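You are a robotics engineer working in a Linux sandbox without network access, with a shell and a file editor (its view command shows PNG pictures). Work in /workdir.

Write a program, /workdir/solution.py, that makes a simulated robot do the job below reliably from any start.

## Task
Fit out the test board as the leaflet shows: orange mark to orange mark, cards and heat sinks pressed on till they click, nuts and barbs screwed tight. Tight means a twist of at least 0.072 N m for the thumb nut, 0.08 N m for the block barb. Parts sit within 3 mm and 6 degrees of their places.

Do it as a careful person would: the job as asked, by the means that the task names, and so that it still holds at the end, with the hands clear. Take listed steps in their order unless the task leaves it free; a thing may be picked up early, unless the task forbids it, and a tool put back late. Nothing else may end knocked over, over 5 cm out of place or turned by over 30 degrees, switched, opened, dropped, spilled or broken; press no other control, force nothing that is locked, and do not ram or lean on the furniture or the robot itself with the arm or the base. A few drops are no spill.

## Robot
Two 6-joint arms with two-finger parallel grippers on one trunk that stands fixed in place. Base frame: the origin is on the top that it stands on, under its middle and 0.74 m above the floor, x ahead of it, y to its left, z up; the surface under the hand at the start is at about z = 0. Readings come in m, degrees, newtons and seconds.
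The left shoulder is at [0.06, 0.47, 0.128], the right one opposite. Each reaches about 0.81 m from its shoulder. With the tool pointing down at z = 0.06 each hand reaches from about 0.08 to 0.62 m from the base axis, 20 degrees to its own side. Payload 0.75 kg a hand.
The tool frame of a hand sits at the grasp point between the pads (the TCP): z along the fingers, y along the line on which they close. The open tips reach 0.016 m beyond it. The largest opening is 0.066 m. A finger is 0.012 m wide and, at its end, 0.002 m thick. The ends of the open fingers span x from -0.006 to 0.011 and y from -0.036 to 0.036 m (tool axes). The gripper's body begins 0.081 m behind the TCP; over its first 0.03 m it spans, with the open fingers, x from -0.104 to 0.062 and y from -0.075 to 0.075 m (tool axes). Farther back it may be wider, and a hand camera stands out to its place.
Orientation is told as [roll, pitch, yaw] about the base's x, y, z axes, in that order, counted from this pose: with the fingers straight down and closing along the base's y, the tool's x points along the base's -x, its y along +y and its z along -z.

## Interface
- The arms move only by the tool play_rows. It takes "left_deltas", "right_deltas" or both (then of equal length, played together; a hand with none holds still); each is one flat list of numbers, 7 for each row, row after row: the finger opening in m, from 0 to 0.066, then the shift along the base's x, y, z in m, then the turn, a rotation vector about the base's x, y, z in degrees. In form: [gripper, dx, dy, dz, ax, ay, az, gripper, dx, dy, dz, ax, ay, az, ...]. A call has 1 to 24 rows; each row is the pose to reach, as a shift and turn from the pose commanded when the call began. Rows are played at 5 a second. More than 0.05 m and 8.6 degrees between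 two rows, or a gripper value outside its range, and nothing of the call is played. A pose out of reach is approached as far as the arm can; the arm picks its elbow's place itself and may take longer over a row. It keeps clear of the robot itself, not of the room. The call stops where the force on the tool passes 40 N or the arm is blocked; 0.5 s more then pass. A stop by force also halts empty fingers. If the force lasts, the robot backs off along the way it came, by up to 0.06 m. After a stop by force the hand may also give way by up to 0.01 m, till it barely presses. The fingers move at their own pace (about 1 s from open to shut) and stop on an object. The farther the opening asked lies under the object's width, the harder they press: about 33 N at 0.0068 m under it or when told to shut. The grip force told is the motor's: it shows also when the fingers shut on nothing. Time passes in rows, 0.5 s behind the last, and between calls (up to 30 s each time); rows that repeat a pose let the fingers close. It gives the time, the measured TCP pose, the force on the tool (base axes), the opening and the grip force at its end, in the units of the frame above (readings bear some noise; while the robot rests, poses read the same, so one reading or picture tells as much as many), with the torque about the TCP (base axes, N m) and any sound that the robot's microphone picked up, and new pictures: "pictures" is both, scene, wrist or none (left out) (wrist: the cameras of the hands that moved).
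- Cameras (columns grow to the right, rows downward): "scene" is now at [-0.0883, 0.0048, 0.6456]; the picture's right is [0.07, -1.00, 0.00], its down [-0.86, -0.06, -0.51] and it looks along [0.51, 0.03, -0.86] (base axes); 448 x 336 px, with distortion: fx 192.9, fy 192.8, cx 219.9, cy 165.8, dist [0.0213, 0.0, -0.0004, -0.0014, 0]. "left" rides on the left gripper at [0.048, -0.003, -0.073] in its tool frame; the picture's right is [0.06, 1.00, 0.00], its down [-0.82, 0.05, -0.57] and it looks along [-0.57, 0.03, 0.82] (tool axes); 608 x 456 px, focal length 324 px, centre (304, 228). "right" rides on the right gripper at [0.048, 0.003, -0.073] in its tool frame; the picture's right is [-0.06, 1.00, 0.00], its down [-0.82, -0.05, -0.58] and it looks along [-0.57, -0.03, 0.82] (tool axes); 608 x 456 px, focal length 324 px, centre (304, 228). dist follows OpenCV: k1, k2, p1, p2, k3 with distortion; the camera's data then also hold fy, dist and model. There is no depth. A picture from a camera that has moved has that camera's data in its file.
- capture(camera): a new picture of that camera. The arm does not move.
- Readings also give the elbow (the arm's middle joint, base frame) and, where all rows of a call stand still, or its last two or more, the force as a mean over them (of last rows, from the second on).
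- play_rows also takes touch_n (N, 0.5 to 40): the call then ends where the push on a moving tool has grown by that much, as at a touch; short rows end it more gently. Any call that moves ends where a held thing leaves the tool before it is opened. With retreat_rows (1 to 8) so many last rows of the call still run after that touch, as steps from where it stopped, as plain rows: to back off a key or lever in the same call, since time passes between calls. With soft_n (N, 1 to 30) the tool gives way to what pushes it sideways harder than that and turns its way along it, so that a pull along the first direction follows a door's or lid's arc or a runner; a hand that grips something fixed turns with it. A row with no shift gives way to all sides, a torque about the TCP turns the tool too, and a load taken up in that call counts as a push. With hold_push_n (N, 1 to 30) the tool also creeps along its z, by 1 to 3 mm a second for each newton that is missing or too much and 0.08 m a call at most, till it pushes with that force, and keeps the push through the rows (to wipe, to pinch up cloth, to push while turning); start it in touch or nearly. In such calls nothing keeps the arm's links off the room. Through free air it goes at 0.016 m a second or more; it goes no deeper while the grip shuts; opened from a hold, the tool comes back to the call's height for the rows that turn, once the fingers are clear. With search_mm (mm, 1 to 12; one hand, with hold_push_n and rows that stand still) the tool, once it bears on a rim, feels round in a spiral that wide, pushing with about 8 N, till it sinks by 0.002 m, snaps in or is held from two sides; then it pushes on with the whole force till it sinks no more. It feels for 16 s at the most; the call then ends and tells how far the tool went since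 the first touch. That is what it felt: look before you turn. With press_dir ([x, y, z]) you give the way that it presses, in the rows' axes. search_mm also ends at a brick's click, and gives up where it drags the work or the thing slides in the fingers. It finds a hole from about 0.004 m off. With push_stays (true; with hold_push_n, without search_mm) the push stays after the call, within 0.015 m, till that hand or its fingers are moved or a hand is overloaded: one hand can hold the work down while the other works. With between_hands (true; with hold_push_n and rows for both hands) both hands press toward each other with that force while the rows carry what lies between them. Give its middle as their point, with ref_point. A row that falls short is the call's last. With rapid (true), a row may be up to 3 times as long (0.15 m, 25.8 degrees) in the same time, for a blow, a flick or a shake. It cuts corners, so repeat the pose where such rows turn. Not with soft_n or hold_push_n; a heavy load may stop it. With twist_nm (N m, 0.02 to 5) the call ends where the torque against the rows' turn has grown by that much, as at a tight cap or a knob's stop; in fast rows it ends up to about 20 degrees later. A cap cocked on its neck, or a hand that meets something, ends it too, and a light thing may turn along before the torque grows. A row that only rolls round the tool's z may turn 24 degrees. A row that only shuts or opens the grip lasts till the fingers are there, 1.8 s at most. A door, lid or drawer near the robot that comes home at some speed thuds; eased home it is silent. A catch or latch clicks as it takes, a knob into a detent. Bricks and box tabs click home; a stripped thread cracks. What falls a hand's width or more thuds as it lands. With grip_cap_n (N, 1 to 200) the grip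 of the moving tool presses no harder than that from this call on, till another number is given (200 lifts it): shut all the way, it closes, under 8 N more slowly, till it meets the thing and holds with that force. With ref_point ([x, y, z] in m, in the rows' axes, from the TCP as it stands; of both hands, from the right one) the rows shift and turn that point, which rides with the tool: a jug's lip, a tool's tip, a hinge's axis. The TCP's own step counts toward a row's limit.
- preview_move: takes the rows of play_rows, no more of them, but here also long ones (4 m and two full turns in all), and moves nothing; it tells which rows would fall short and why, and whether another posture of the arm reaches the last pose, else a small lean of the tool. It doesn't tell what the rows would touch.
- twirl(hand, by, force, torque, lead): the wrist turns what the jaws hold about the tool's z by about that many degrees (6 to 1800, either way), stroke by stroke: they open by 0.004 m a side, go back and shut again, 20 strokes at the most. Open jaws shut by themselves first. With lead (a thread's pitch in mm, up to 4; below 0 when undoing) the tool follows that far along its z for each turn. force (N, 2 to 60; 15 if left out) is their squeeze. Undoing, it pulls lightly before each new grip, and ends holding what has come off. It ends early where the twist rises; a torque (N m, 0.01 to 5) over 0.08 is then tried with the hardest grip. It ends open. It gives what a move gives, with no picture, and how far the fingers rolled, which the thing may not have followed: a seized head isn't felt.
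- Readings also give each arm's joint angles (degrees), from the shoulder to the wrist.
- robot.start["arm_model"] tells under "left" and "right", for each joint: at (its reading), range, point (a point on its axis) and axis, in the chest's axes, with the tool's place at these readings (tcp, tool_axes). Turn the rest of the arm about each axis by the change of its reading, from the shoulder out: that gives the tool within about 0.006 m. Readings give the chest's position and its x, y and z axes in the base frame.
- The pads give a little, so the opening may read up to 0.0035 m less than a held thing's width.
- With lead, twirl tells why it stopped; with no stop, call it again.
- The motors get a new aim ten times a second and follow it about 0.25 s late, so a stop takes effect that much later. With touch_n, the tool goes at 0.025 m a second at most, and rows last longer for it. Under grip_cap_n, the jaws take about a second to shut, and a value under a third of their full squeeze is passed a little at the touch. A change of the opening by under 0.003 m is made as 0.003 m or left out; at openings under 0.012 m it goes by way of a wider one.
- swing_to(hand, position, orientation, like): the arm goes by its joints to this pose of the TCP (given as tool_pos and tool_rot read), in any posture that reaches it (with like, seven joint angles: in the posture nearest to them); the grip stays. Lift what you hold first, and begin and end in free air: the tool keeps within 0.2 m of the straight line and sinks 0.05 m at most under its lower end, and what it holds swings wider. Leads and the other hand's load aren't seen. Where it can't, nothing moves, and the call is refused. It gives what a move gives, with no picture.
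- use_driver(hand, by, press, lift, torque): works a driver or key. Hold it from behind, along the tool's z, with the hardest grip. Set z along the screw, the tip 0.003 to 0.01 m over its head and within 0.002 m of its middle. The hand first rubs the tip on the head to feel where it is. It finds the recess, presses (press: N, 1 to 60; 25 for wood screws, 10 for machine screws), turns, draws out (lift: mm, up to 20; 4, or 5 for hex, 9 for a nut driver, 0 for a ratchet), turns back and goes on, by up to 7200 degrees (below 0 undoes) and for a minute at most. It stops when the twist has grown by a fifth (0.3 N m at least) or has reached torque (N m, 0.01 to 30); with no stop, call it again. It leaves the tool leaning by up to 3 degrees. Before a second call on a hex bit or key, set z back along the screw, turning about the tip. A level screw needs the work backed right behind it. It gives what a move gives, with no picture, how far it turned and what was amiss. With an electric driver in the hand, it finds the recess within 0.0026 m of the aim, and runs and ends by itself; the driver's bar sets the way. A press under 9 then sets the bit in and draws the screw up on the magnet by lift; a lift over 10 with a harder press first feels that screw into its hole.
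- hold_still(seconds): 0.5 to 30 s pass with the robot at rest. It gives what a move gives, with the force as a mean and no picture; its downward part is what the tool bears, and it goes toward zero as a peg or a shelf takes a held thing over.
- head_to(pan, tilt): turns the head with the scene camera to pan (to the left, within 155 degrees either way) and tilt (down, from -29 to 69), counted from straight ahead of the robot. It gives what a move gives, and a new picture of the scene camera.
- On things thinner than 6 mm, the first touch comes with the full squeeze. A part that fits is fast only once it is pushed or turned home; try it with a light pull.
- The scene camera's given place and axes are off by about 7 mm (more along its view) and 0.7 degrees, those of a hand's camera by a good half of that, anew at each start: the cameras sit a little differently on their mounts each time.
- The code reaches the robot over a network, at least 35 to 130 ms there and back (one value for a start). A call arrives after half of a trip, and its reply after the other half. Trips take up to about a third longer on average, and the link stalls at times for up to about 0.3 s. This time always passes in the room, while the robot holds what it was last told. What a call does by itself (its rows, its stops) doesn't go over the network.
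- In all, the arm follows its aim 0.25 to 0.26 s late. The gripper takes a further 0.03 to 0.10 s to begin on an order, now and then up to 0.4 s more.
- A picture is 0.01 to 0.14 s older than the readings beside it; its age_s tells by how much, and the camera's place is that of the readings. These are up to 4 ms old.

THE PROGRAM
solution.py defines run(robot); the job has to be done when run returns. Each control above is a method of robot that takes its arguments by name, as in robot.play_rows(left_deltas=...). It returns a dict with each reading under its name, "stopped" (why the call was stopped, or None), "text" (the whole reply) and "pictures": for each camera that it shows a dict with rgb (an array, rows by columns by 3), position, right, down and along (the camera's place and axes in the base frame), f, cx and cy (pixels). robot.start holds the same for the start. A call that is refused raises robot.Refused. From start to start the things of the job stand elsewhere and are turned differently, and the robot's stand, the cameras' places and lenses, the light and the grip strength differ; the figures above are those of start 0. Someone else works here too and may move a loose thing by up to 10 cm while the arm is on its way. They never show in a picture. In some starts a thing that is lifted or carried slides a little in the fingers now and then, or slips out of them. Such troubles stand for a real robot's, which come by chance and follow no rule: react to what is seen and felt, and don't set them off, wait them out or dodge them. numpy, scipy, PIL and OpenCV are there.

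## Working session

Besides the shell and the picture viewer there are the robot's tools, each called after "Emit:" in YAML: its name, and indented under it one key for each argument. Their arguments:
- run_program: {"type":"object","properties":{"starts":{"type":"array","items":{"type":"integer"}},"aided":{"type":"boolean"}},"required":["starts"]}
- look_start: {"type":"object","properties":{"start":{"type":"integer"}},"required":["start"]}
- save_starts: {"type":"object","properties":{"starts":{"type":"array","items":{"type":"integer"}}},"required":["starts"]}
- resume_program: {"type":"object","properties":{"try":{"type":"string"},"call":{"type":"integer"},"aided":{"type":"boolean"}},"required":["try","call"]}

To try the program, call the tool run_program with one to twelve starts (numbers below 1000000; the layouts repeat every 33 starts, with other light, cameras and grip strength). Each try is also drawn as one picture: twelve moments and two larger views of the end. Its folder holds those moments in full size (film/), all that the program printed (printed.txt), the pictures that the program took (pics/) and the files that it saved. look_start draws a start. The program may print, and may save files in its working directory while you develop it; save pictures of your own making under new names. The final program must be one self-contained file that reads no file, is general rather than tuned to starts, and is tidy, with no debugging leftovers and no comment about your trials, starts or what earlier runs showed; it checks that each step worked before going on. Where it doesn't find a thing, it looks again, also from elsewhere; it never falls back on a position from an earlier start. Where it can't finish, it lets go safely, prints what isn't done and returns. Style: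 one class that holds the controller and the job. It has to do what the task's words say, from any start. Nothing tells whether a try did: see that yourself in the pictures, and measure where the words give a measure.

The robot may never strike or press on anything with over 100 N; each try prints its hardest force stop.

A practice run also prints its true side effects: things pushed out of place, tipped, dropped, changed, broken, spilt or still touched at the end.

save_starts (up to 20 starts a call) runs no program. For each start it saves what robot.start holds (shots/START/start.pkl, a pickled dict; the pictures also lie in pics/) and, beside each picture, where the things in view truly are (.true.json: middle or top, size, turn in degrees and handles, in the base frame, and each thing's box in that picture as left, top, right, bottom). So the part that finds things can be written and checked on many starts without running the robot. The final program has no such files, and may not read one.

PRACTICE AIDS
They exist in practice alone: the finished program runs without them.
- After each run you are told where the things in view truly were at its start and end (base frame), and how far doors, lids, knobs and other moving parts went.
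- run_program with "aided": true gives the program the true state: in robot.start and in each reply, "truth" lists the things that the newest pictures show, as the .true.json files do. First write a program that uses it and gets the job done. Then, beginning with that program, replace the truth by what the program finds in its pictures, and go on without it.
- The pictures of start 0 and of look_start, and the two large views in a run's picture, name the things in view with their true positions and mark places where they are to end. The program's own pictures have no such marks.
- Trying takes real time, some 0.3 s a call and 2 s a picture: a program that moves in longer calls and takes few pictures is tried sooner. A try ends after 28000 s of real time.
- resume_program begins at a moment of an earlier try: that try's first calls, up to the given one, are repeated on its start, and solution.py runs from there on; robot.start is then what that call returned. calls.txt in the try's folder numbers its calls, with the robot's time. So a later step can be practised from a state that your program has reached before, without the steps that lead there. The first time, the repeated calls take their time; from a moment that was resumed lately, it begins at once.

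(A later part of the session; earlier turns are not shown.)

```bash
cd /workdir; cat src/70_find.py src/85_fit.py
```

```text
    # -------------------------------------------------------------------------- finding the parts

    def find_leaflet(self, views):
        def score(poses, fine):
            return likeness(LEAFLET, poses, views, fine)[0]

        seeds = grid(np.arange(300, 345, 5), np.arange(-80, 105, 5), np.radians([-4, -2, 0, 2, 4]))
        poses = frame(seeds * (1, 1, 0)) @ about(Z, seeds[:, 2])
        poses, values = climb(score, poses[np.argsort(-score(poses, 0))[:8]], (3, 3, 0, 0, 0, DEG), self.random)
        if values[0] > 0.2:
            self.leaflet = poses[0]

    def ground(self, ignored=None):
        """The height map of what a part can lie on."""
        heights = np.zeros(MAP_SHAPE, np.int16)
        for model, T in self.furniture() + self.resting(ignored):
            heap(heights, model, T)
        return heights

    def candidates(self, kind, views, poses, count, known=(), sharp=False):
        """The best fits to the pictures that grow out of the poses and the known ones, best first."""
        def score(poses, fine):
            edges, tints = likeness(kind.model, poses, views, fine or sharp)
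            return edges + 0.5 * tints + 0.25 * at_home(kind, poses)

        poses = poses[poses[:, 2, 3] < 70]
        poses = np.vstack([distinct(kind, poses, score(poses, 0), count), np.reshape(known, (-1, 4, 4))])
        if not len(poses):
            return []
        sway = min(8 / kind.radius, 0.25)
        poses = climb(score, poses, (2.5, 2.5, 1.5, sway / 2, sway / 2, sway), self.random, 4)[0]
        poses = np.vstack([poses[:count], poses[0] @ kind.twins])
        poses, values = climb(score, poses, (1.5, 1.5, 1.5, sway / 2, sway / 2, sway / 2), self.random, 5)
        return [Record(kind=kind, pose=pose, score=value, seat=None, failures=0) for pose, value in zip(poses, values)]

    def missing(self, kind):
        return max(len(kind.seats) - sum(part.kind is kind for part in self.parts), 0)

    def loose_parts(self):
        return [part for part in self.parts if part.seat is None]

    def unexplained(self, views, bare_board=True, ignored=None):
        """Copies of the views with all that is known masked. bare_board: nothing loose is expected on the board."""
        fixtures, others = self.furniture()[:2], self.furniture()[2:]
        bodies = self.resting(ignored) + [(PCB, UPRIGHT)] * bare_board
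        return [masked(masked(view, others, rim=8), bodies, fixtures) for view in views]

    def is_new(self, part, blanks):
        """Whether a candidate is neither a known part nor one of the blanks, which have proved to be none."""
        taken = [T[:3, 3] for _, T in self.resting()] + [place for kind, place in blanks if kind is part.kind]
        return not (touching(carry(part.pose, part.kind.outline), -1.5, self.resting()).any()
                    or (length(np.reshape(taken, (-1, 3)) - part.pose[:3, 3]) < 11).any())

    def identify(self, views, region, bare_board):
        """Adds the missing parts that the pictures show in the region. Gives the candidates that need a closer look."""
        ground, views, doubtful = self.ground(), self.unexplained(views, bare_board), []
        for kind in filter(self.missing, LARGE_KINDS):
            poses = dropped(kind, poses_on_edges(kind, views, region), ground, True)
            for part in self.candidates(kind, views, poses, 8 + len(kind.homes), kind.homes):
                if part.score > 0.4 and self.missing(kind) and self.is_new(part, self.blanks):
                    if part.score < 0.68:
                        doubtful.append(part)
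                        break
                    self.parts.append(part)
                    views = [masked(view, [(kind.model, part.pose)]) for view in views]
        if doubtful or not any(map(self.missing, SMALL_KINDS)):
            return doubtful
        views, found = [masked(view, [(RACK, UPRIGHT)] * bare_board) for view in views], []
        for place, strength in list(zip(*knots_in(views, region)))[:10 + 2 * sum(map(self.missing, SMALL_KINDS))]:
            near = [view for view in views if unhidden(view, np.r_[place, 10][None], ())[0]]
            rivals = [part for kind in SMALL_KINDS for part in self.candidates(
                kind, near, dropped(kind, poses_around(kind, place, 0.75 * kind.radius), ground), 3)[:1]]
            if len(rivals) > 1:
                second, best = sorted(rivals, key=lambda part: part.score)[-2:]
                sure = best.score > max(0.68, second.score + 0.06) and strength > 0.68
                found.append((best.score + strength + 0.3 * bool(self.missing(best.kind)), sure, best))
        for _, sure, part in sorted(found, key=lambda entry: -entry[0]):
            if self.is_new(part, self.blanks):
                (self.parts if sure and self.missing(part.kind) else doubtful).append(part)
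        return doubtful[:2 * sum(map(self.missing, SMALL_KINDS))]

    def look_closely(self, part, arms, near=None):
        """Two pictures of a part from near by and from different sides, by the first of the arms that gets them."""
        spot, views, heights = part.pose[:3, 3], [], self.heights(part)[0]
        for arm in arms:
            q = self.camera_at(arm, spot, 0.6, np.array([125, 175]) + part.kind.radius, 900, 150)
            q = q[within_range(arm, q, 2 * DEG) & self.is_free(arm, q, 3, 66, alone=True)]
            rays = (true_tool(arm, q) @ mount_frame(arm))[:, :3, 3] - spot
            line = spot + rays * np.linspace(0.08, 0.9, 30)[:, None, None]
            costs = (np.abs(q - (arm.q if near is None else near)).max(1) + 2 * (1 - unit(rays)[:, 2]) + length(rays) / 100
                     + 0.5 * np.minimum((line[..., 2] < height_at(heights, line)).sum(0), 6))
            for _ in range(min(len(q), 5)):
                best = np.argmin(costs)
                views += filter(None, [self.visit(arm, q[best])])
                if len(views) > 1:
                    return views
                costs += 8 * np.maximum(0.6 - length(unit(rays) - unit(rays[best])), 0)
        return views

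    def nearest_arms(self, place):
        return sorted(self.free_arms(), key=lambda arm: length(arm.shoulder[:2, 3] - place[:2]))

    def sights_of(self, part, views):
        """The part in each picture, with all that may hide it."""
        bodies = [(model, T) for model, T in self.resting(part)
                  if length(T[:3, 3] - part.pose[:3, 3]) < 60 + part.kind.radius + length(model.corners).max()]
        return [(part.kind.model, view, view.blockers + bodies + self.furniture()[:2]) for view in views]

    def best_fit(self, part, kind, views):
        """The exact pose at which a part of that kind, near the part's noted place, best suits close pictures."""
        place, rest, ground = part.pose[:2, 3], self.unexplained(views, False, part), self.ground(part)
        sights = [(kind.model, *sight[1:]) for sight in self.sights_of(part, views)]

        def fitted(start, doubt, bonus, reaches=(6, 3, 2, 2)):
            pose, _, share = fit_edges(sights, start, doubt, reaches=reaches)
            edges, tints = likeness(kind.model, pose[None], rest, 1)
            return Record(kind=kind, seen=pose, share=share, doubt=doubt, bonus=bonus,
                          value=share + 0.5 * edges[0] + 0.25 * (tints[0] + at_home(kind, pose[None])[0]) + bonus)

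        poses = poses_on_edges(kind, rest, place + [[-24], [24]], 6000) if kind.folds else poses_around(kind, place, 18)
        homes = kind.homes[length(kind.homes[:, :2, 3] - place) < 15]
        found = self.candidates(kind, rest, dropped(kind, poses, ground, kind.folds > 0), 8, [part.pose, *homes], not kind.folds)
        fits = []
        for option in [option for option in found if option.score > found[0].score - 0.15]:
            free, straight = levelled(kind, option.pose)
            fits.append(fitted(dropped(kind, straight[None], ground)[0], doubt_of((2, 2, 0.5), (0.5, 0.5, 5)), 0.04))
            if np.ptp(height_at(ground, carry(free, grid(*np.linspace(-1.1, 1.1, 25) * kind.half[:, None])))) > 2:
                fits.append(fitted(free, doubt_of(2, 200 / kind.radius), 0))
        best = max(fits, key=lambda fit: fit.value, default=None)
        if best is None:
            return Record(value=0, share=0)
        across = best.seen[:3, np.argsort(np.abs(best.seen[2, :3]))[:2]].T
        fits += [fitted(frame(step * way) @ best.seen, best.doubt, best.bonus, (2, 2, 2))
                 for way in across for step in (-4, -2.7, -1.5, 1.5, 2.7, 4) if kind.folds]
        best = max(fits, key=lambda fit: fit.value)
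        if kind is SPRING and best.seen[2, 2] < 0:
            best.seen = best.seen @ UPSIDE_DOWN
        best.pose = dropped(kind, best.seen[None], ground)[0]
        if abs(best.pose[2, 3] - best.seen[2, 3]) > 2 or not best.bonus:
            best.pose = best.seen
        return best

    def locate(self, part, views):
        """Notes a part's exact pose, and for a small one its kind, from close pictures. Tells whether it is there."""
        fits = [self.best_fit(part, kind, views) for kind in rivals_of(part.kind)]
        best = max(fits, key=lambda fit: fit.value)
        part.fits = fits  # dev
        if best.share < 0.17 or best.value < 0.7 + 0.15 * at_home(best.kind, best.seen[None])[0]:
            return False
        part.kind, part.pose, part.seen, part.share = best.kind, best.pose, best.seen, best.share
        return True

    def examine(self, part, arms, near=None):
        """Takes new pictures of a part and locates it in them. Tells whether it is still there."""
        return self.locate(part, self.look_closely(part, arms, near))

    def take_stock(self, views, region, bare_board):
        """Looks over the region, and closer where in doubt, till no part is missing or no candidate is left."""
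        for attempt in range(6):
            self.furnish(75 if self.missing(LARGE_KINDS[0]) else 32)
            if attempt == 0:
                self.survey(views, region, 2)
            if self.leaflet is None:
                self.find_leaflet(views)
            doubtful = self.identify(views, region, bare_board)
            self.furnish(75 if self.missing(LARGE_KINDS[0]) else 32)
            for part in doubtful:
                place, rivals = part.pose[:3, 3], rivals_of(part.kind)
                if any(map(self.missing, rivals)) and self.is_new(part, self.blanks):
                    real = self.examine(part, self.nearest_arms(place)) and self.is_new(part, [])
                    self.note('doubtful', part, real)
                    self.parts += [part] * real
                    self.blanks += [(kind, place) for kind in rivals if not real]
            if not (doubtful and any(map(self.missing, KINDS))):
                break
        self.furnish()

    def search(self, kind):
        """Looks for a missing part: around the place where one was last missed, then all over the table."""
        around = np.clip(self.missed_at[:2] + [[-135], [135]], *TABLE)
        for attempt, (region, bare_board) in enumerate(((around, False), (TABLE, True), (TABLE, False))):
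            self.blanks *= attempt < 2
            for arm in self.arms:
                self.park(arm)
            self.take_stock([], region, bare_board)
            if not self.missing(kind):
                return

    # -------------------------------------------------------------------------- fitting

    def height_over(self, arm, pose):
        return gap(self.held_pose(arm), pose)[2]

    def dip(self, arm, pose):
        """Brings the held part down on its first touch over the pose, the last of the way by the shoulder alone."""
        kind = arm.load.kind
        touch = joints_for(arm, nudged(raised(pose, kind.entry) @ invert(arm.grip), -arm.stray))
        down = -np.eye(6)[1] / jacobian(touch)[2, 1]
        leeway = np.r_[0.7, 0.7, 2, 1.2 * DEG, 1.2 * DEG, 0.6 / kind.radius if kind.folds else 10 * DEG]
        self.settle(arm, nudged(true_tool(arm, touch - 3 * down), arm.stray), arm.grip @ frame(kind.foot), leeway, 4)
        self.note('aimed', arm.load, gap(self.held_pose(arm), pose))
        depth = self.height_over(arm, pose) - kind.entry + 5
        self.bear(arm, arm.q + np.outer([0.3, 0.6, 0.85, 1, 1], depth * down))
        self.note('dipped', arm.load, gap(self.held_pose(arm), pose), arm.force)

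    def bear(self, arm, rows):
        if not self.play(arm, rows, touches=True):
            raise Setback(self.halt)

    def feel(self, arm, pose, sunk):
        """Leads the held part's foot along a widening spiral by the wrist, bearing down lightly, till it has sunk."""
        kind, t = arm.load.kind, np.linspace(0, 1, 49)[1:]
        foot = (invert(shoulder_frame(arm)) @ self.held_pose(arm) @ frame(kind.foot))[:3, 3]
        slopes, rows = jacobian(arm.q + joint_errors(arm, arm.q), foot), np.tile(arm.q, (len(t), 1))
        spiral = (0.5 + 3 * t)[:, None] * np.c_[np.cos(12 * np.pi * t), np.sin(12 * np.pi * t), 0 * t]
        rows[:, 3:] += spiral @ np.linalg.inv(slopes[[0, 1, 5], 3:]).T
        rows[:, 1] -= 4 / slopes[2, 1]
        for stretch in np.split(rows, 4)[:kind.rounds]:
            if self.height_over(arm, pose) > sunk:
                self.bear(arm, stretch)
                self.note('  spiral', None, gap(self.held_pose(arm), pose), arm.force)

    def insert(self, arm, pose):
        """Lowers the held part onto its studs or into its slot or socket, till it is lodged there."""
        part, kind = arm.load, arm.load.kind
        witness = self.call_witness(arm) if len(kind.homes) or part.failures else None
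        depth = kind.entry - kind.lodged
        sunk = kind.lodged + max(0.3 * depth - 0.7, depth - 3.2)
        self.check_grip(arm, witness)
        for attempt in range(6):
            if not self.is_free(arm, joints_for(arm, raised(pose, 2) @ invert(arm.grip))[None], ignored=part, alone=True)[0]:
                raise Setback(f'the {kind.name} has shifted in the fingers')
            self.slide(arm, raised(pose, kind.entry + 7) @ invert(arm.grip), speed=6, rest=2)
            self.check_grip(arm, witness)
            self.dip(arm, frame(np.r_[self.random.normal(0, 0.25 * attempt, 2), 0]) @ pose)
            self.feel(arm, pose, sunk)
            height = self.height_over(arm, pose)
            if kind.lodged + 1 < height < sunk:
                self.slide(arm, frame(-np.r_[gap(self.held_pose(arm), pose)[:2] / 2, height - kind.lodged + 3]) @ self.tool(arm),
                           speed=3, rest=2, touches=True)
                self.note('lowered', arm.load, gap(self.held_pose(arm), pose), arm.force)
            if kind.folds and kind.entry > 4:
                self.check_grip(arm, witness)
            height = max(self.height_over(arm, pose), proud_of(kind, self.held_pose(arm), pose) - 0.025 * kind.radius)
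            self.note('lodged', arm.load, height)
            if height < min(sunk + 0.5 * attempt, kind.lodged + np.clip(0.55 * depth, 1.5, 4)) + 3.5 * (not depth):
                return
            self.slide(arm, raised(self.tool(arm), kind.entry + 9 - self.height_over(arm, pose)), speed=4, rest=2)
            witness = witness or self.call_witness(arm)
            self.check_grip(arm, witness)
        raise Setback(f'the {kind.name} does not go in')

    def bearing(self, arm, force):
        """The joints' aims at which the tool bears down on what it touches with about that force."""
        return arm.q - force * jacobian(arm.q)[2] / STIFFNESS

    def press(self, arm, limit):
        """Bears down harder and harder, till a click is heard or the force has reached the limit. Tells whether it clicked."""
        lowest = self.tool(arm)[2, 3] - 11
        for force in np.arange(8, 70, 4):
            if self.clicked or arm.force[2] > limit or self.halt or self.tool(arm)[2, 3] < lowest:
                break
            self.play(arm, [self.bearing(arm, force)] * 2, touches=True)
            self.note('press', None, force, arm.force, self.tool(arm)[2, 3] - lowest - 11, self.clicked)
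        self.relax(arm)
        return self.clicked

    def press_on_top(self, arm, part, axes):
        """Presses a lodged part home with the shut fingertips, with the tool's axes as given. Tells whether it clicked."""
        spot = carry(part.pose, np.array([np.r_[part.kind.foot[:2] / 2, part.kind.half[2]]]))[0]
        tool = frame(spot, axes) @ frame((-PAD_MIDDLE, 0, -TIP))
        self.clicked = False
        self.set_fingers(arm, 0)
        self.travel(arm, joints_for(arm, raised(tool, 25)))
        self.slide(arm, raised(tool, 6), speed=8, rest=2)
        self.look(arm)
        self.settle(arm, raised(tool, 5), frame(TIP * Z), np.r_[0.7, 0.7, 2, [3 * DEG] * 3])
        self.slide(arm, raised(tool, -3), speed=3, rest=2, touches=True)
        self.press(arm, 34)
        self.slide(arm, raised(self.tool(arm), STAND_OFF), speed=10, rest=2)
        return self.clicked

    def roll(self, arm, goal, pace, push=0, **options):
        """Turns the last joint to the goal at that pace (degrees a row). Tells whether it got there."""
        rows = np.tile(self.bearing(arm, push), (int(abs(goal - arm.q[5]) / (pace * DEG)) + 1, 1))
        rows[:, 5] = np.linspace(arm.q[5], goal, len(rows) + 1)[1:]
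        return self.play(arm, rows, touches=push > 0, **options)

    def regrip(self, arm, pose, squeeze):
        """Opens the fingers, rolls the hand back and shuts it again on a round part that stands at the pose.

        Tells whether it has got hold of it."""
        kind = arm.load.kind
        self.play(arm, [arm.q], kind.width[arm.grasp] + 8)
        self.roll(arm, -STROKE, 22)
        tool = facing(-Z, self.tool(arm)[:3, 1], (pose @ kind.grasps[arm.grasp])[:3, 3])
        self.note('regrip', arm.load, gap(self.tool(arm), tool))
        with contextlib.suppress(Setback):
            self.settle(arm, tool, frame(10 * Z), np.r_[1.3, 1.3, 1.6, 2 * DEG, 2 * DEG, 10 * DEG])
        self.shut(arm, squeeze)
        return self.holds(arm)

    def screw(self, arm, pose, height):
        """Screws the part down from that height, lightly and stroke by stroke, then firmly and slowly.

        Tells whether it is tight."""
        kind, lowest = arm.load.kind, height - 1.5 * arm.load.kind.pitch
        self.shut(arm, 12)
        while height > -3.5 * kind.pitch and self.holds(arm):
            start = arm.q[5]
            free = self.roll(arm, STROKE, 22, 3 * (height > lowest), twist_nm=0.06)
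            height -= kind.pitch * max(arm.q[5] - start, 1) / (2 * np.pi)
            self.note('stroke', arm.load, free, (arm.q[5] - start) / DEG, height, arm.torque, arm.force, arm.width, self.height_over(arm, pose))
            if not free and self.regrip(arm, raised(pose, max(height, 0)), 200):
                start = arm.q[5]  # dev
                free = self.roll(arm, arm.q[5] + 70 * DEG, 3, twist_nm=1.6 * kind.torque)
                self.note('tighten', arm.load, free, (arm.q[5] - start) / DEG, arm.torque, arm.force, arm.width)
                if not free and 'torque grew' in self.halt and self.holds(arm):
                    return True
            self.regrip(arm, raised(pose, max(height, 0)), 12)
        return False

    def screw_on(self, arm, part, grasp, pose, height):
        """Takes hold of a part that stands at that height over its seat, and screws it further. Tells whether it is tight."""
        tool = raised(pose, height) @ part.kind.grasps[grasp]
        self.set_fingers(arm, part.kind.width[grasp] + 8)
        self.travel(arm, joints_for(arm, backed(tool, STAND_OFF)), rest=2)
        self.look(arm)
        self.slide(arm, backed(tool, 0.8 * STAND_OFF), backed(tool, 4), tool, speed=8, rest=2)
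        arm.load, arm.grasp, arm.grip = part, grasp, invert(part.kind.grasps[grasp])
        tight = self.regrip(arm, raised(pose, height), 12) and self.screw(arm, pose, height)
        self.let_go(arm)
        return tight

    def height_seen(self, part, pose, arms):
        """How far new pictures show the part standing over the pose; None if they don't show it there."""
        kind, sights = part.kind, self.sights_of(part, self.look_closely(part, arms))
        fits = [fit_edges(sights, raised(pose, height), doubt_of((1, 1, 2), 3 if kind.folds else 1))
                for height in np.arange(0, min(kind.entry, 7) + 1, 2)]
        seen, _, share = max(fits, key=lambda fit: fit[2])
        part.pose = seen if share > 0.2 else part.pose
        self.note('verified', part, gap(seen, pose), share, 'proud', proud_of(kind, seen, pose))
        return proud_of(kind, seen, pose) if share > 0.2 and length(gap(seen, pose)[:2]) < 2.5 else None

    def fit(self, arm, seat, pose):
        """Fits the held part at that seat, and notes it as seated once the sound, the twist and the pictures agree."""
        part, kind, grasp, arms = arm.load, arm.load.kind, arm.grasp, [arm, self.other(arm)]
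        self.travel(arm, joints_for(arm, raised(pose, kind.entry + 25) @ invert(arm.grip)), rest=2)
        self.clicked = False
        self.insert(arm, pose)
        axes = self.tool(arm)[:3, :3]
        fast = self.press(arm, 22) if kind.way == 'press' else kind.way == 'screw' and self.screw(arm, pose, kind.lodged)
        self.let_go(arm)
        for tries_left in range(3, -1, -1):
            part.pose = raised(pose, 0 if fast else kind.lodged)
            height = self.height_seen(part, pose, arms)
            height = self.height_seen(part, pose, arms) if height is None else height
            if fast:
                home = height is None or height < FLUSH[kind.way] or not tries_left
            elif kind.way == 'lay':
                home = height is not None and height < min(0.6 * kind.entry, FLUSH['lay'])
            else:
                home = kind.way == 'press' and not tries_left and height is not None and height < kind.lodged / 2
            if home:
                part.seat = seat
                return
            if height is None or kind.way == 'lay' or not tries_left:
                break
            if kind.way == 'press':
                fast |= self.press_on_top(arm, part, axes)
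            else:
                fast = self.screw_on(arm, part, grasp, pose, max(height, 0))
        raise Setback(f'the {kind.name} is not home')

    # -------------------------------------------------------------------------- the order of work

    def start_up(self):
        """Finds the board, the arms' errors, the leaflet and the parts."""
        self.find_board()
        views = []
        for arm in self.nearest_arms(np.zeros(2)):
            self.furnish(75, 30)
            views += self.calibrate(arm)
        views = [self.place_view(view) for view in views]
        self.find_leaflet(views)
        self.take_stock(views, TABLE, True)

    def advance(self, part, aside=False):
        """Takes a part to its seat, or to a stop on the table. Tells whether there was a way to take it.

        A part that has twice failed to go in from one grip is gripped anew first."""
        anew = self.holder(part) is not None and part.failures % 2 == 0
        plan = self.plan(part, anew, aside) if self.holder(part) else self.pick_up(part, aside)
        for step in range(5 if plan else 0):
            if self.holder(part):
                self.move_on(self.holder(part), plan, not (aside or anew and step == 0))
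        return plan is not None

    def on_board(self, part):
        points = carry(part.pose, part.kind.outline)
        return touching(points * (1, 1, 0) + 10 * Z, -2, [(PCB, UPRIGHT)]).any()

    def next_part(self, kind):
        """The part to deal with next: one in hand, one in trouble, one that lies on the board, or the handiest."""
        def rank(part):
            ease = self.choose_grasp(part, self.plan(part, False))[0] if part.kind is kind else 0
            return not self.holder(part), part.failures % 4 == 0, not self.on_board(part), ease

        return min((part for part in self.loose_parts()
                    if part.kind is kind or self.holder(part) or self.on_board(part) and part.failures < 3),
                   key=rank, default=None)

    def make_room(self, part):
        """Sets the nearest loose neighbour of a part aside."""
        own = cKDTree(carry(part.pose, part.kind.outline))
        gaps = [(own.query(carry(other.pose, other.kind.outline))[0].min(), other)
                for other in self.loose_parts() if other is not part]
        for distance, other in sorted(gaps, key=lambda entry: entry[0]):
            if distance < 70 and self.advance(other, True):
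                return
        raise Setback(f'no grasp gets the {part.kind.name} fitted')

    def recover(self, arm):
        """After a setback: notes a part that has been lost, and gets the hand clear of what is around it."""
        self.relax(arm)
        if arm.load is not None and not self.holds(arm):
            part, pose, arm.load = arm.load, self.held_pose(arm), None
            part.pose = dropped(part.kind, pose[None], self.ground(part))[0]
        if not self.is_free(arm, arm.q[None], 2, alone=True)[0]:
            tool = self.tool(arm)
            goal = backed(tool, STAND_OFF) if arm.load is None else raised(tool, 30)
            self.follow(arm, self.straight_way(arm, tool, goal), 8, rest=2)

    def goes_through(self, step, *arguments):
        """Does a step, and recovers if that ends in a setback. Tells whether it ended without one."""
        try:
            step(*arguments)
            return True
        except Setback as setback:
            print(f'Setback: {setback}.')
        for arm in self.arms:
            with contextlib.suppress(Setback):
                self.recover(arm)
        return False

    def deal_with(self, part, kind):
        """Takes a part of that kind onward and any other out of the way, or makes room for doing so."""
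        if not self.advance(part, part.kind is not kind):
            self.make_room(part)

    def add(self, kind):
        """Fits one more part of that kind."""
        wanted = len(self.free_seats(kind)) - 1
        for _ in range(16):
            if self.missing(kind) and len(self.free_arms()) == 2:
                self.goes_through(self.search, kind)
            part = self.next_part(kind)
            if part is None:
                raise Setback(f'a {kind.name} is not to be found')
            part.failures += not self.goes_through(self.deal_with, part, kind)
            if len(self.free_seats(kind)) == wanted:
                return
        raise Setback(f'the {kind.name} does not get fitted')

    def stand_down(self):
        """Puts down what the hands still hold, and takes them clear of the board."""
        for arm in self.arms * 3:
            if arm.load is not None:
                self.goes_through(self.advance, arm.load, True)
        for arm in self.arms:
            self.goes_through(self.park, arm)

    def run(self):
        try:
            self.start_up()
            for kind in KINDS:
                while self.free_seats(kind):
                    self.add(kind)
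        except Setback as setback:
            left = ', '.join(f'{len(self.free_seats(kind))} x {kind.name}' for kind in KINDS if self.free_seats(kind))
            print(f'Stopped: {setback}. Not done: {left}.')
        if self.fixed is not None:
            self.stand_down()


def run(robot):
    Job(robot).run()
```

```bash
cd /workdir; cat src/30_camera.py src/35_fit.py src/40_search.py
```

```text
# ------------------------------------------------------------------------------------ pictures

def project(view, points):
    """Pixels and depths of world points (... x 3)."""
    local = (points - view.pose[:3, 3]) @ view.pose[:3, :3]
    return local[..., :2] / np.maximum(local[..., 2:], 1.0) * view.f + view.centre, local[..., 2]


def on_level(view, pixels, height):
    """Where the rays through the pixels meet the level plane at that height."""
    flat = (np.asarray(pixels, float) - view.centre) / view.f
    rays = flat @ view.pose[:3, :2].T + view.pose[:3, 2]
    return view.pose[:3, 3] + rays * ((height - view.pose[2, 3]) / np.minimum(rays[..., 2:], -1e-3))


def from_above(view, image, corner, shape, cell, height):
    """The image laid on a level plane: rows run along x and columns along y, from the corner."""
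    plane = np.array([[0, cell, corner[0]], [cell, 0, corner[1]], [0, 0, height]], float)
    plane[:, 2] -= view.pose[:3, 3]
    lens = np.array([[view.f, 0, view.centre[0]], [0, view.f, view.centre[1]], [0, 0, 1]])
    return cv2.warpPerspective(image, lens @ view.pose[:3, :3].T @ plane, (shape[1], shape[0]),
                               flags=cv2.INTER_LINEAR | cv2.WARP_INVERSE_MAP)


def is_green(rgb):
    rgb = rgb.astype(np.float32)
    return (rgb[..., 1] > 1.1 * rgb[..., 0]) & (rgb[..., 1] > 1.04 * rgb[..., 2]) & (rgb[..., 1] > 25)


def bright_pads(view, slack):
    """Small bright spots on green ground, as points on the board's plane."""
    cell, corner = 0.4, np.array([-90.0, -130.0]) - slack
    shape = ((np.array([240, 260]) + 2 * slack) / cell).astype(int)
    flat = from_above(view, view.rgb, corner, shape, cell, BOARD_TOP)
    red = flat[..., 0].astype(np.float32)
    sharp, around = cv2.GaussianBlur(red, (0, 0), 2) + 12, cv2.medianBlur(flat[::4, ::4].copy(), 5)
    spot = np.log(sharp / (cv2.GaussianBlur(red, (0, 0), 6) + 12))
    ground = is_green(around)
    ground &= around[..., 1] > 0.55 * np.median(np.r_[around[ground, 1], 0])
    i, j = np.nonzero(((spot == cv2.dilate(spot, np.ones((5, 5)))) & (spot > 0.05))[1:-1, 1:-1])
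    i, j = i + 1, j + 1
    i, j = np.array([i, j])[:, ground[i // 4, j // 4] & (sharp[i, j] > 1.2 * (around[i // 4, j // 4, 0] + 12.0))]
    di, dj = (spot[i + 1, j] - spot[i - 1, j]) / 2, (spot[i, j + 1] - spot[i, j - 1]) / 2
    ii, jj = spot[i + 1, j] + spot[i - 1, j] - 2 * spot[i, j], spot[i, j + 1] + spot[i, j - 1] - 2 * spot[i, j]
    ij = (spot[i + 1, j + 1] + spot[i - 1, j - 1] - spot[i + 1, j - 1] - spot[i - 1, j + 1]) / 4
    det = np.maximum(ii * jj - ij * ij, 1e-12)
    peaks = np.c_[i - (jj * di - ij * dj) / det, j - (ii * dj - ij * di) / det]
    return peaks[det > 0.12 * (ii + jj) ** 2] * cell + corner


def match_pads(spots, slack):
    """Lays the spots on the board's pads by the turn, scale and shift that most of them vote for."""
    if slack > 15:
        middle = spots[np.argmax((length(spots[:, None] - spots) < 45).sum(1))]
        trials = grid(np.arange(-10, 10.1, 1.25) * DEG, np.arange(0.86, 1.15, 0.02))
    else:
        middle, trials = np.median(spots, 0), grid([0], [1])
    near = np.argsort(length(spots - middle))[:45 if slack > 15 else 120]
    best, bins = (0, None), int(2 * slack) + 1
    for angle, scale in trials:
        moved = middle + scale * (spots - middle) @ about(Z, angle)[:2, :2].T
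        votes = np.round((PADS[:, None] - moved[near]).reshape(-1, 2) + slack).astype(int)
        votes = votes[((votes >= 0) & (votes < bins)).all(1)]
        count = np.bincount(votes[:, 0] * bins + votes[:, 1], minlength=bins ** 2).reshape(bins, bins)
        count = cv2.GaussianBlur(count.astype(np.float32), (3, 3), 0.8)
        if count.max() > best[0]:
            best = count.max(), moved + np.unravel_index(count.argmax(), count.shape) - slack
    return best[1], near


def pixel_slopes(view, points, pivot):
    """How the pixels of world points move when the points shift, and turn about the pivot (n x 2 x 6)."""
    pixels, depth = project(view, points)
    flat = (pixels - view.centre) / view.f
    shift = (view.pose[:3, :2].T - flat[..., None] * view.pose[:3, 2]) * (view.f / depth)[:, None, None]
    return np.concatenate([shift, np.cross((points - pivot)[:, None], shift)], -1)


def locate_by_pads(view, slack):
    """The camera's frame and its covariance from the pads that it sees, or None.

    slack: how far (mm) the pads may lie from where the view's present frame expects them."""
    spots = bright_pads(view, slack)
    if len(spots) < 14:
        return None
    pixels = project(view, np.c_[spots, np.full(len(spots), BOARD_TOP)])[0]
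    laid, near = match_pads(spots, slack)
    if laid is None:
        return None
    trial, tree = Record(**vars(view)), cKDTree(PADS)
    leeway = np.diag(np.r_[[slack] * 3, [slack / 300] * 3] ** -2.0)
    for k, limit in enumerate((1.4, 1.4, 1.4, 1.0, 0.8, 0.6)):
        distance, index = tree.query(laid)
        used = distance < limit
        if k == 0:
            used &= np.isin(np.arange(len(spots)), near)
        if used.sum() < 10:
            return None
        points = np.c_[PADS[index[used]], np.full(used.sum(), BOARD_TOP)]
        for _ in range(3):
            miss = pixels[used] - project(trial, points)[0]
            slope = -pixel_slopes(trial, points, trial.pose[:3, 3])
            weight = 1 / 0.25 ** 2 / (1 + (length(miss) / (0.4 + np.median(length(miss)))) ** 2)
            normal = np.einsum('n,nai,naj->ij', weight, slope, slope) + leeway
            right = np.einsum('n,nai,na->i', weight, slope, miss) + leeway @ gap(view.pose, trial.pose)
            trial.pose = nudged(trial.pose, np.linalg.solve(normal, right))
        laid = on_level(trial, pixels, BOARD_TOP)[:, :2]
    if used.sum() < 11 + 0.2 * len(spots):
        return None
    return trial.pose, np.linalg.inv(normal)


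# ------------------------------------------------------------------------------------ fitting models to pictures

def tone_of(view):
    """The picture, slightly smoothed. Also notes its grain."""
    if not hasattr(view, 'tone'):
        view.tone = cv2.GaussianBlur(view.rgb, (0, 0), 0.7)
        steps = np.diff(view.tone[:160:2, ::4].astype(float), axis=0)
        view.grain = float(np.mean(np.sort(length(steps), None)[:steps.size // 5])) / 2 + 0.1
    return view.tone


def edge_strength(view, slope, brightness):
    """From 0 to 1: how sure a slope of the tone is an edge, in shade as in light."""
    slope = np.maximum(slope - 0.7 * view.grain, 0)
    return slope / (slope + 1.5 * view.grain + 0.015 * (brightness + 25))


def unhidden(view, points, blockers):
    pixels, depth = project(view, points)
    clear = (depth > 20) & ((pixels > 3) & (pixels < np.array(view.rgb.shape[1::-1]) - 4)).all(1)
    for model, T in blockers:
        back = invert(T)
        clear[clear] = ~hidden_by(model, (back @ view.pose)[:3, 3], carry(back, points[clear]))
    return clear


def edges_in_view(model, T, view, blockers=()):
    """The model's visible edge points: places, pixels, normals in the picture, and lengths in pixels."""
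    edges = model.edges
    sight = unit((invert(T) @ view.pose)[:3, 3] - edges[:, :3])
    left, right = (sight * edges[:, 6:9]).sum(1), (sight * edges[:, 9:12]).sum(1)
    edges = edges[np.where(edges[:, 12] > 0, left * right < 0, np.maximum(left, right) > 0.12)]
    edges = edges[unhidden(view, carry(T, edges[:, :3]), [(model, T), *blockers])]
    points = carry(T, edges[:, :3])
    pixels = project(view, points)[0]
    along = project(view, points + (edges[:, 3:6] * edges[:, 13:]) @ T[:3, :3].T)[0] - pixels
    return points, pixels, unit(along)[:, ::-1] * (1, -1), length(along)


def edge_profiles(view, pixels, normals, reach):
    """The edges that cross each point's normal within reach: offsets and strengths from 0 to 1."""
    offsets = np.arange(-reach - 2, reach + 3, dtype=float)
    spots = (pixels[:, None, None] + offsets[:, None, None] * normals[:, None, None]
             + np.array([-1.0, 0, 1])[:, None] * (normals[:, ::-1] * (1, -1))[:, None, None]).astype(np.float32)
    tone = cv2.remap(tone_of(view), spots.reshape(len(pixels), -1, 2), None, cv2.INTER_LINEAR,
                     borderMode=cv2.BORDER_REPLICATE).reshape(len(pixels), -1, 3, 3).astype(np.float32)
    across = length((tone[:, 2:] - tone[:, :-2]).mean(2)) / 2
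    sideways = length(tone[:, 1:-1, 2] - tone[:, 1:-1, 0])[:, 1:-1] / 2
    before, here, after = across[:, :-2], across[:, 1:-1], across[:, 2:]
    peak = (here > before) & (here >= after)
    fine = np.where(peak, (after - before) / np.maximum(4 * here - 2 * before - 2 * after, 1e-9), 0)
    return offsets[2:-2] + fine, peak * edge_strength(view, here - 0.8 * sideways, tone[:, 2:-2, 1, 1])


def fit_edges(sights, T, doubt, prior=None, reaches=(6, 3, 2, 2)):
    """Lays a model's edges on those in the pictures.

    sights: (model, view, blockers) for each picture; doubt: the covariance of the prior frame.
    Gives the frame, its covariance and the share of the edges that the pictures bear out."""
    prior, stiffness = T if prior is None else prior, np.linalg.inv(doubt)
    normal, share = stiffness, 0.0
    for reach in reaches:
        rows = []
        for model, view, blockers in sights:
            points, pixels, normals, sizes = edges_in_view(model, T, view, blockers)
            if len(points):
                slopes = np.einsum('na,nai->ni', normals, pixel_slopes(view, points, T[:3, 3]))
                rows.append((slopes, sizes, *edge_profiles(view, pixels, normals, reach)))
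        if not rows:
            return T, doubt, 0.0
        slopes, sizes, offsets, strengths = (np.concatenate(column) for column in zip(*rows))
        step, pull, each = np.zeros(6), gap(prior, T), np.arange(len(slopes))
        for width in np.geomspace(0.55 * reach, 0.6, 5):
            misses = offsets - (slopes @ step)[:, None]
            votes = strengths * np.exp(-0.5 * (misses / width) ** 2)
            best = votes.argmax(1)
            weight = votes[each, best] * strengths[each, best] * sizes / 8 / 0.4 ** 2
            normal = stiffness + slopes.T @ (weight[:, None] * slopes)
            step = np.linalg.solve(normal, stiffness @ pull + slopes.T @ (weight * offsets[each, best]))
        T, share = nudged(T, step), sizes @ votes[each, best] / sizes.sum()
    return T, np.linalg.inv(normal), share


def doubt_of(shift, degrees):
    """A covariance from the spreads along and about the three axes."""
    return np.diag(np.r_[np.broadcast_to(shift, 3), np.broadcast_to(degrees, 3) * DEG] ** 2)


def doubt_along(ray, depth, sideways, degrees):
    """A covariance with one spread along a ray and another across it."""
    doubt = doubt_of(sideways, degrees)
    doubt[:3, :3] += (depth ** 2 - sideways ** 2) * np.outer(unit(ray), unit(ray))
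    return doubt


# ------------------------------------------------------------------------------------ searching pictures for models

EXPLAINED, COVERED = 254, 255
CELL, LEVELS = 3, np.arange(3, 70, 8)


def colour_names(rgb):
    """Each pixel's place in COLOURS, with the light's cast taken out."""
    logs = np.log(cv2.GaussianBlur(rgb, (0, 0), 0.8) + np.float32(6))
    red, blue, bright = logs[..., 0] - logs[..., 1], logs[..., 2] - logs[..., 1], logs.max(-1)
    pale = (np.abs(red) < 0.12) & (np.abs(blue + 0.03) < 0.18) & (bright > 4.4)
    if pale.mean() > 0.05:
        red, blue = red - np.median(red[pale]), blue - np.median(blue[pale])
    glints = cv2.GaussianBlur(np.abs(bright - cv2.GaussianBlur(bright, (0, 0), 2)), (0, 0), 2) > 0.018
    rules = {'blue': (blue > 0.13) & (red < -0.18), 'green': (red < -0.14) & (blue < 0.08),
             'red': (red > 0.4) & (blue > -0.25), 'orange': (red > 0.34) & (blue < -0.25),
             'gold': (blue < -0.26) & (glints | (blue + red < -0.62)), 'dark': bright < 4.3,
             'grey': (np.abs(red) < 0.14) & (np.abs(blue + 0.04) < 0.24)}
    return np.select(list(rules.values()), [COLOURS.index(name) for name in rules]).astype(np.uint8)


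def outline_mask(view, bodies, rim=3):
    """The pixels that the bodies cover, and a rim around them."""
    mask = np.zeros(view.rgb.shape[:2], np.uint8)
    for model, T in bodies:
        for piece in model.pieces:
            corners = carry(T, piece.corners)
            depth = project(view, corners)[1]
            front = depth > 12
            share = ((depth[front, None] - 12) / (depth[front, None] - depth[~front]))[..., None]
            cut = (1 - share) * corners[front, None] + share * corners[~front]
            if front.any():
                pixels = project(view, np.vstack([corners[front], cut.reshape(-1, 3)]))[0]
                cv2.fillConvexPoly(mask, cv2.convexHull(pixels.round().astype(np.int32)), 1)
    return cv2.dilate(mask, np.ones((2 * rim + 1, 2 * rim + 1), np.uint8)) > 0


def prepare(view):
    """Adds the maps that a search reads: the edges' doubled directions at two scales, and the colours."""
    if hasattr(view, 'fields'):
        return
    tone = tone_of(view).astype(np.float32)
    across, down = cv2.Sobel(tone, -1, 1, 0, scale=1 / 8), cv2.Sobel(tone, -1, 0, 1, scale=1 / 8)
    add = lambda image: cv2.transform(image, np.ones((1, 3)))
    doubled = np.dstack([add(across * across - down * down), add(2 * across * down)])
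    size = cv2.magnitude(doubled[..., 0], doubled[..., 1]) + 1e-6
    covered = outline_mask(view, view.blockers)
    covered[[0, -1]] = covered[:, [0, -1]] = True
    strength = edge_strength(view, np.sqrt(size), tone[..., 1]) ** 2 * ~covered
    edges = np.dstack([doubled * (strength / size)[..., None], strength])
    view.fields = []
    for blur in (float(np.clip(550 / view.pose[2, 3], 2, 4)), 1.0):
        spread = cv2.GaussianBlur(edges, (0, 0), blur)
        view.fields.append((127 * spread[..., :2] / (spread[..., 2:] + 0.16 / blur)).astype(np.int8).reshape(-1, 2))
    edgy = np.uint8(length(spread[..., :2]) > 0.15)
    edges = view.fields[1].reshape(*edgy.shape, 2) * edgy[..., None] / np.float32(127)
    spread = cv2.GaussianBlur(np.dstack([edges, length(edges)]), (0, 0), 5)
    view.edgy = cv2.dilate(255 * edgy, np.ones((7, 7), np.uint8))
    view.knotty = np.uint8(np.clip(850 * (spread[..., 2] - length(spread[..., :2])), 0, 255))
    view.colours = np.where(covered, COVERED, colour_names(view.rgb)).astype(np.uint8)


def masked(view, bodies, lined=(), rim=3):
    """A copy of the view in which a search passes over the bodies, and over the edges of the lined ones."""
    prepare(view)
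    lines = np.zeros(view.rgb.shape[:2], np.uint8)
    for model, T in lined:
        columns, rows = edges_in_view(model, T, view)[1].round().astype(int).T
        lines[rows, columns] = 1
    covered = outline_mask(view, bodies, rim) | (cv2.dilate(lines, np.ones((7, 7), np.uint8)) > 0)
    return Record(**{**vars(view), 'colours': np.maximum(view.colours, covered * np.uint8(EXPLAINED))})


def pixel_index(view, flat):
    """Where the rays (x / z and y / z in the camera's frame) fall in the flattened picture."""
    rows, columns = view.rgb.shape[:2]
    u, v = flat[0] * view.f + np.float32(view.centre[0] + 0.5), flat[1] * view.f + np.float32(view.centre[1] + 0.5)
    return np.clip(v, 0, rows - 1).astype(np.int32) * columns + np.clip(u, 0, columns - 1).astype(np.int32)


def aspect_of(sight):
    polar, azimuth = np.arccos(0.9999 * sight[..., 2]), np.arctan2(sight[..., 1], sight[..., 0])
    return (polar * 8 / np.pi).astype(int) * 16 + (azimuth * 7.999 / np.pi + 8).astype(int)


def aspects_of(model):
    """For 8 x 16 directions of sight: some of the model's visible edge points and of its coloured spots."""
    if not hasattr(model, 'aspects'):
        random, edges, skin = np.random.default_rng(0), model.edges, model.skin[model.skin[:, 6] > 0]
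        edges, skin, lines, spots = random.permutation(edges)[:1200], random.permutation(skin)[:300], [], []
        for polar, azimuth in (grid(range(8), range(-8, 8)) + 0.5) * np.pi / 8:
            sight = np.array([np.sin(polar) * np.cos(azimuth), np.sin(polar) * np.sin(azimuth), np.cos(polar)])
            left, right = edges[:, 6:9] @ sight, edges[:, 9:12] @ sight
            seen = edges[np.where(edges[:, 12] > 0, left * right < 0, np.maximum(left, right) > 0.12)][:300]
            seen = seen[~hidden_by(model, 2000 * sight, seen[:, :3])] if len(seen) else edges
            share = np.cumsum(seen[:, 13] * length(np.cross(seen[:, 3:6], sight)))
            lines.append(seen[np.searchsorted(share, (np.arange(56) + 0.5) / 56 * share[-1]), :6])
            seen = skin[skin[:, 3:6] @ sight > 0.25]
            seen = seen[~hidden_by(model, 2000 * sight, seen[:, :3])] if len(seen) else skin
            spots.append(np.resize(seen[:, [0, 1, 2, 6]], (24, 4)))
        model.aspects = np.float32(lines).transpose(0, 2, 1).copy(), np.float32(spots).transpose(0, 2, 1).copy()
    return model.aspects


def likeness(model, poses, views, fine):
    """How well the pictures bear out the model at each pose, by its edges and by its colours (each up to 1)."""
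    lines, spots = aspects_of(model)
    sums, poses, size = np.zeros((4, len(poses))), np.float32(poses), length(model.corners).max()
    for view in views:
        back = np.float32(invert(view.pose))
        place = carry(back, poses[:, :3, 3])
        ahead = np.flatnonzero((np.abs(place[:, :2]) < place[:, 2:] * (0.94, 0.7) + size).all(1)
                               & (length(place) < 480 + size))
        if not len(ahead):
            continue
        prepare(view)
        axes, place = back[:3, :3] @ poses[ahead, :3, :3], place[ahead, :, None]
        aspect = aspect_of(unit(-(place * axes).sum(1)))
        weight = np.minimum(200 / length(place[..., 0]), 1.3) ** 2
        x, y, z = (axes @ lines[aspect, :3] + place).transpose(1, 0, 2)
        dx, dy, dz = (axes @ lines[aspect, 3:]).transpose(1, 0, 2)
        x, y = x / np.maximum(z, 1), y / np.maximum(z, 1)
        dx, dy, index = dx - x * dz, dy - y * dz, pixel_index(view, (x, y))
        field = view.fields[fine].take(index, 0)
        behind = view.colours.take(index)
        shown = behind < EXPLAINED
        doubled = np.array([dy * dy - dx * dx, -2 * dx * dy]) * (shown / (dx * dx + dy * dy + np.float32(1e-6)))
        match = (field[..., 0] * doubled[0] + field[..., 1] * doubled[1]) / 127
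        one_sided = ((match - (match.sum(1) / (shown.sum(1) + 1e-6))[:, None]) * doubled).mean(2)
        x, y, z = (axes @ spots[aspect, :3] + place).transpose(1, 0, 2)
        names = view.colours.take(pixel_index(view, (x / np.maximum(z, 1), y / np.maximum(z, 1))))
        sums[:, ahead] += weight * [match.mean(1) - 0.7 * np.hypot(*one_sided),
                                    shown.mean(1) + 0.15 * (behind == EXPLAINED).mean(1),
                                    (names == spots[aspect, 3]).mean(1), (names < EXPLAINED).mean(1)]
    return sums[0] / (sums[1] + 0.3), sums[2] / (sums[3] + 0.3)


def distinct(kind, poses, values, count):
    """The best of the poses that differ from each other, three at most in one place."""
    chosen = []
    while len(chosen) < count and len(values) and values.max() > 0:
        best = poses[np.argmax(values)]
        chosen.append(best)
        away, axes = length(poses[:, :3, 3] - best[:3, 3]), np.einsum('nij,ij->nj', poses[:, :3, :3], best[:3, :3])
        heading = (1, axes[:, 0], np.abs(axes[:, 0]))[kind.folds]
        crowded = sum(length(pose[:3, 3] - best[:3, 3]) < 14 for pose in chosen) >= 3
        values = np.where((away < 7) & (axes[:, 2] > 0.85) & (heading > 0.85) | (away < 14) & crowded, 0, values)
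    return np.reshape(chosen, (-1, 4, 4))


def climb(score, poses, spread, random, rounds=6):
    """Improves each of the poses by random steps of falling size. Gives the poses and their scores, best first."""
    for k in range(rounds):
        steps = random.normal(size=(len(poses), 60, 6)) * spread * 0.72 ** k * random.uniform(0.2, 1, (len(poses), 60, 1))
        steps[:, 0] = 0
        trials = nudged(poses[:, None], steps)
        values = score(trials.reshape(-1, 4, 4), int(k >= rounds // 2)).reshape(len(poses), -1)
        poses = trials[np.arange(len(poses)), values.argmax(1)]
    order = np.argsort(-values.max(1))
    return poses[order], values.max(1)[order]


def volume_of(views, name, region, levels):
    """The mean of one of the pictures' maps, from 0 to 1, in the cells of the region at each of the levels."""
    shape = tuple((np.ptp(region, axis=0) // CELL).astype(int))
    cells, sums = region[0] + CELL * grid(*map(range, shape)), np.zeros((len(levels), *shape, 2), np.float32)
    for view in views:
        rays = np.c_[cells, np.zeros(len(cells))] - view.pose[:3, 3]
        near = ((length(rays) < 480) & (rays @ view.pose[:3, 2] > 60)).reshape(*shape, 1)
        image = np.dstack([getattr(view, name), np.full_like(view.colours, 255)]) * (view.colours < EXPLAINED)[..., None]
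        for level, height in zip(sums, levels[levels < view.pose[2, 3] - 20]):
            level += near * from_above(view, image, region[0], shape, CELL, height)
    return sums[..., 0] / (sums[..., 1] + 100)


def knots_in(views, region):
    """The places where edges of all directions meet, as on a small part, and how strongly; strongest first."""
    knots = cv2.GaussianBlur(volume_of(views, 'knotty', region, np.array([10, 16, 26])).max(0), (0, 0), 1.3)
    cells = np.argwhere((knots == cv2.dilate(knots, np.ones((7, 7)))) & (knots > 0.25))
    order = np.argsort(-knots[tuple(cells.T)])
    return region[0] + CELL * cells[order], knots[tuple(cells[order].T)]


def orientations(kind):
    """The ways in which a part may lie, each as a list of its turns about the vertical."""
    for rest in [*kind.rests, *kind.leans]:
        folds = kind.folds if abs(rest[2, 2]) > 0.9 else 1
        turns = (round(2 * np.pi * kind.radius / 6) + 8) // folds if folds else 1
        yield about(Z, np.arange(turns) * 2 * np.pi / turns / max(folds, 1)) @ rest


def dropped(kind, poses, ground, tips=False):
    """The poses, raised or lowered till the part rests on the ground. tips: it also tips over till it lies lowest."""
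    poses, points = poses.copy(), np.float32(kind.outline[::len(kind.outline) // 100 + 1])
    ground = cv2.erode(ground, np.ones((5, 5), np.uint8))
    for part in np.array_split(poses, len(poses) // 2000 + 1):
        places = carry(np.float32(part), points)
        under = height_at(ground, places)
        lifts, rows = np.float32(under - places[..., 2]), np.flatnonzero(tips & (np.ptp(under, axis=1) > 2))
        levers = np.float32(places[rows, :, :2] - part[rows, None, :2, 3]).transpose(0, 2, 1)
        for size in (0.16, 0.08, 0.08, 0.04, 0.02) * bool(len(rows)):
            slopes = np.float32(size * grid((0, -1, 1), (0, -1, 1)))
            trials = lifts[rows, None] - slopes @ levers
            best = trials.max(2).argmin(1)
            lifts[rows] = trials[np.arange(len(rows)), best]
            part[rows] = nudged(part[rows], slopes[best] @ [(0, 0, 0, 0, -1, 0), (0, 0, 0, 1, 0, 0)])
        part[:, 2, 3] += lifts.max(1)
    return poses


def poses_around(kind, place, reach):
    steps = grid(*[np.arange(-20, 21, 2.5)] * 2, [0])
    spots = frame(np.r_[place, 0] + steps[length(steps) < reach])
    return (spots[:, None] @ np.vstack(list(orientations(kind)))).reshape(-1, 4, 4)


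def poses_on_edges(kind, views, region, most=20000):
    """The poses in the region at which the part's upper edges lie best on edges in the pictures."""
    reach, found = int(kind.radius / CELL) + 2, []
    volume = volume_of(views, 'edgy', region + CELL * reach * np.array([[-1], [1]]), LEVELS)
    rows, columns = np.array(volume.shape[1:]) - 2 * reach
    cells = np.c_[region[0] + CELL * grid(range(rows), range(columns)), np.zeros(rows * columns)]
    for turns in orientations(kind):
        points = aspects_of(kind.model)[0][aspect_of(turns[0, 2, :3]), :3, ::2].T
        for T in turns:
            places = carry(T, points) - carry(T, kind.model.corners)[:, 2].min() * Z
            steps = np.c_[np.clip(places[:, 2] // 8, 0, len(LEVELS) - 1), places[:, :2] / CELL + reach + 0.5]
            share = sum(volume[k, i:i + rows, j:j + columns] for k, i, j in steps.astype(int)).ravel() / len(steps)
            best = np.flatnonzero(share > 0.45)
            best = best[np.argsort(-share[best])[:4 * most // len(turns)]]
            found.append((frame(cells[best]) @ T, share[best]))
    poses, shares = (np.concatenate(column) for column in zip(*found))
    return poses[np.argsort(-shares)[:most]]
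```

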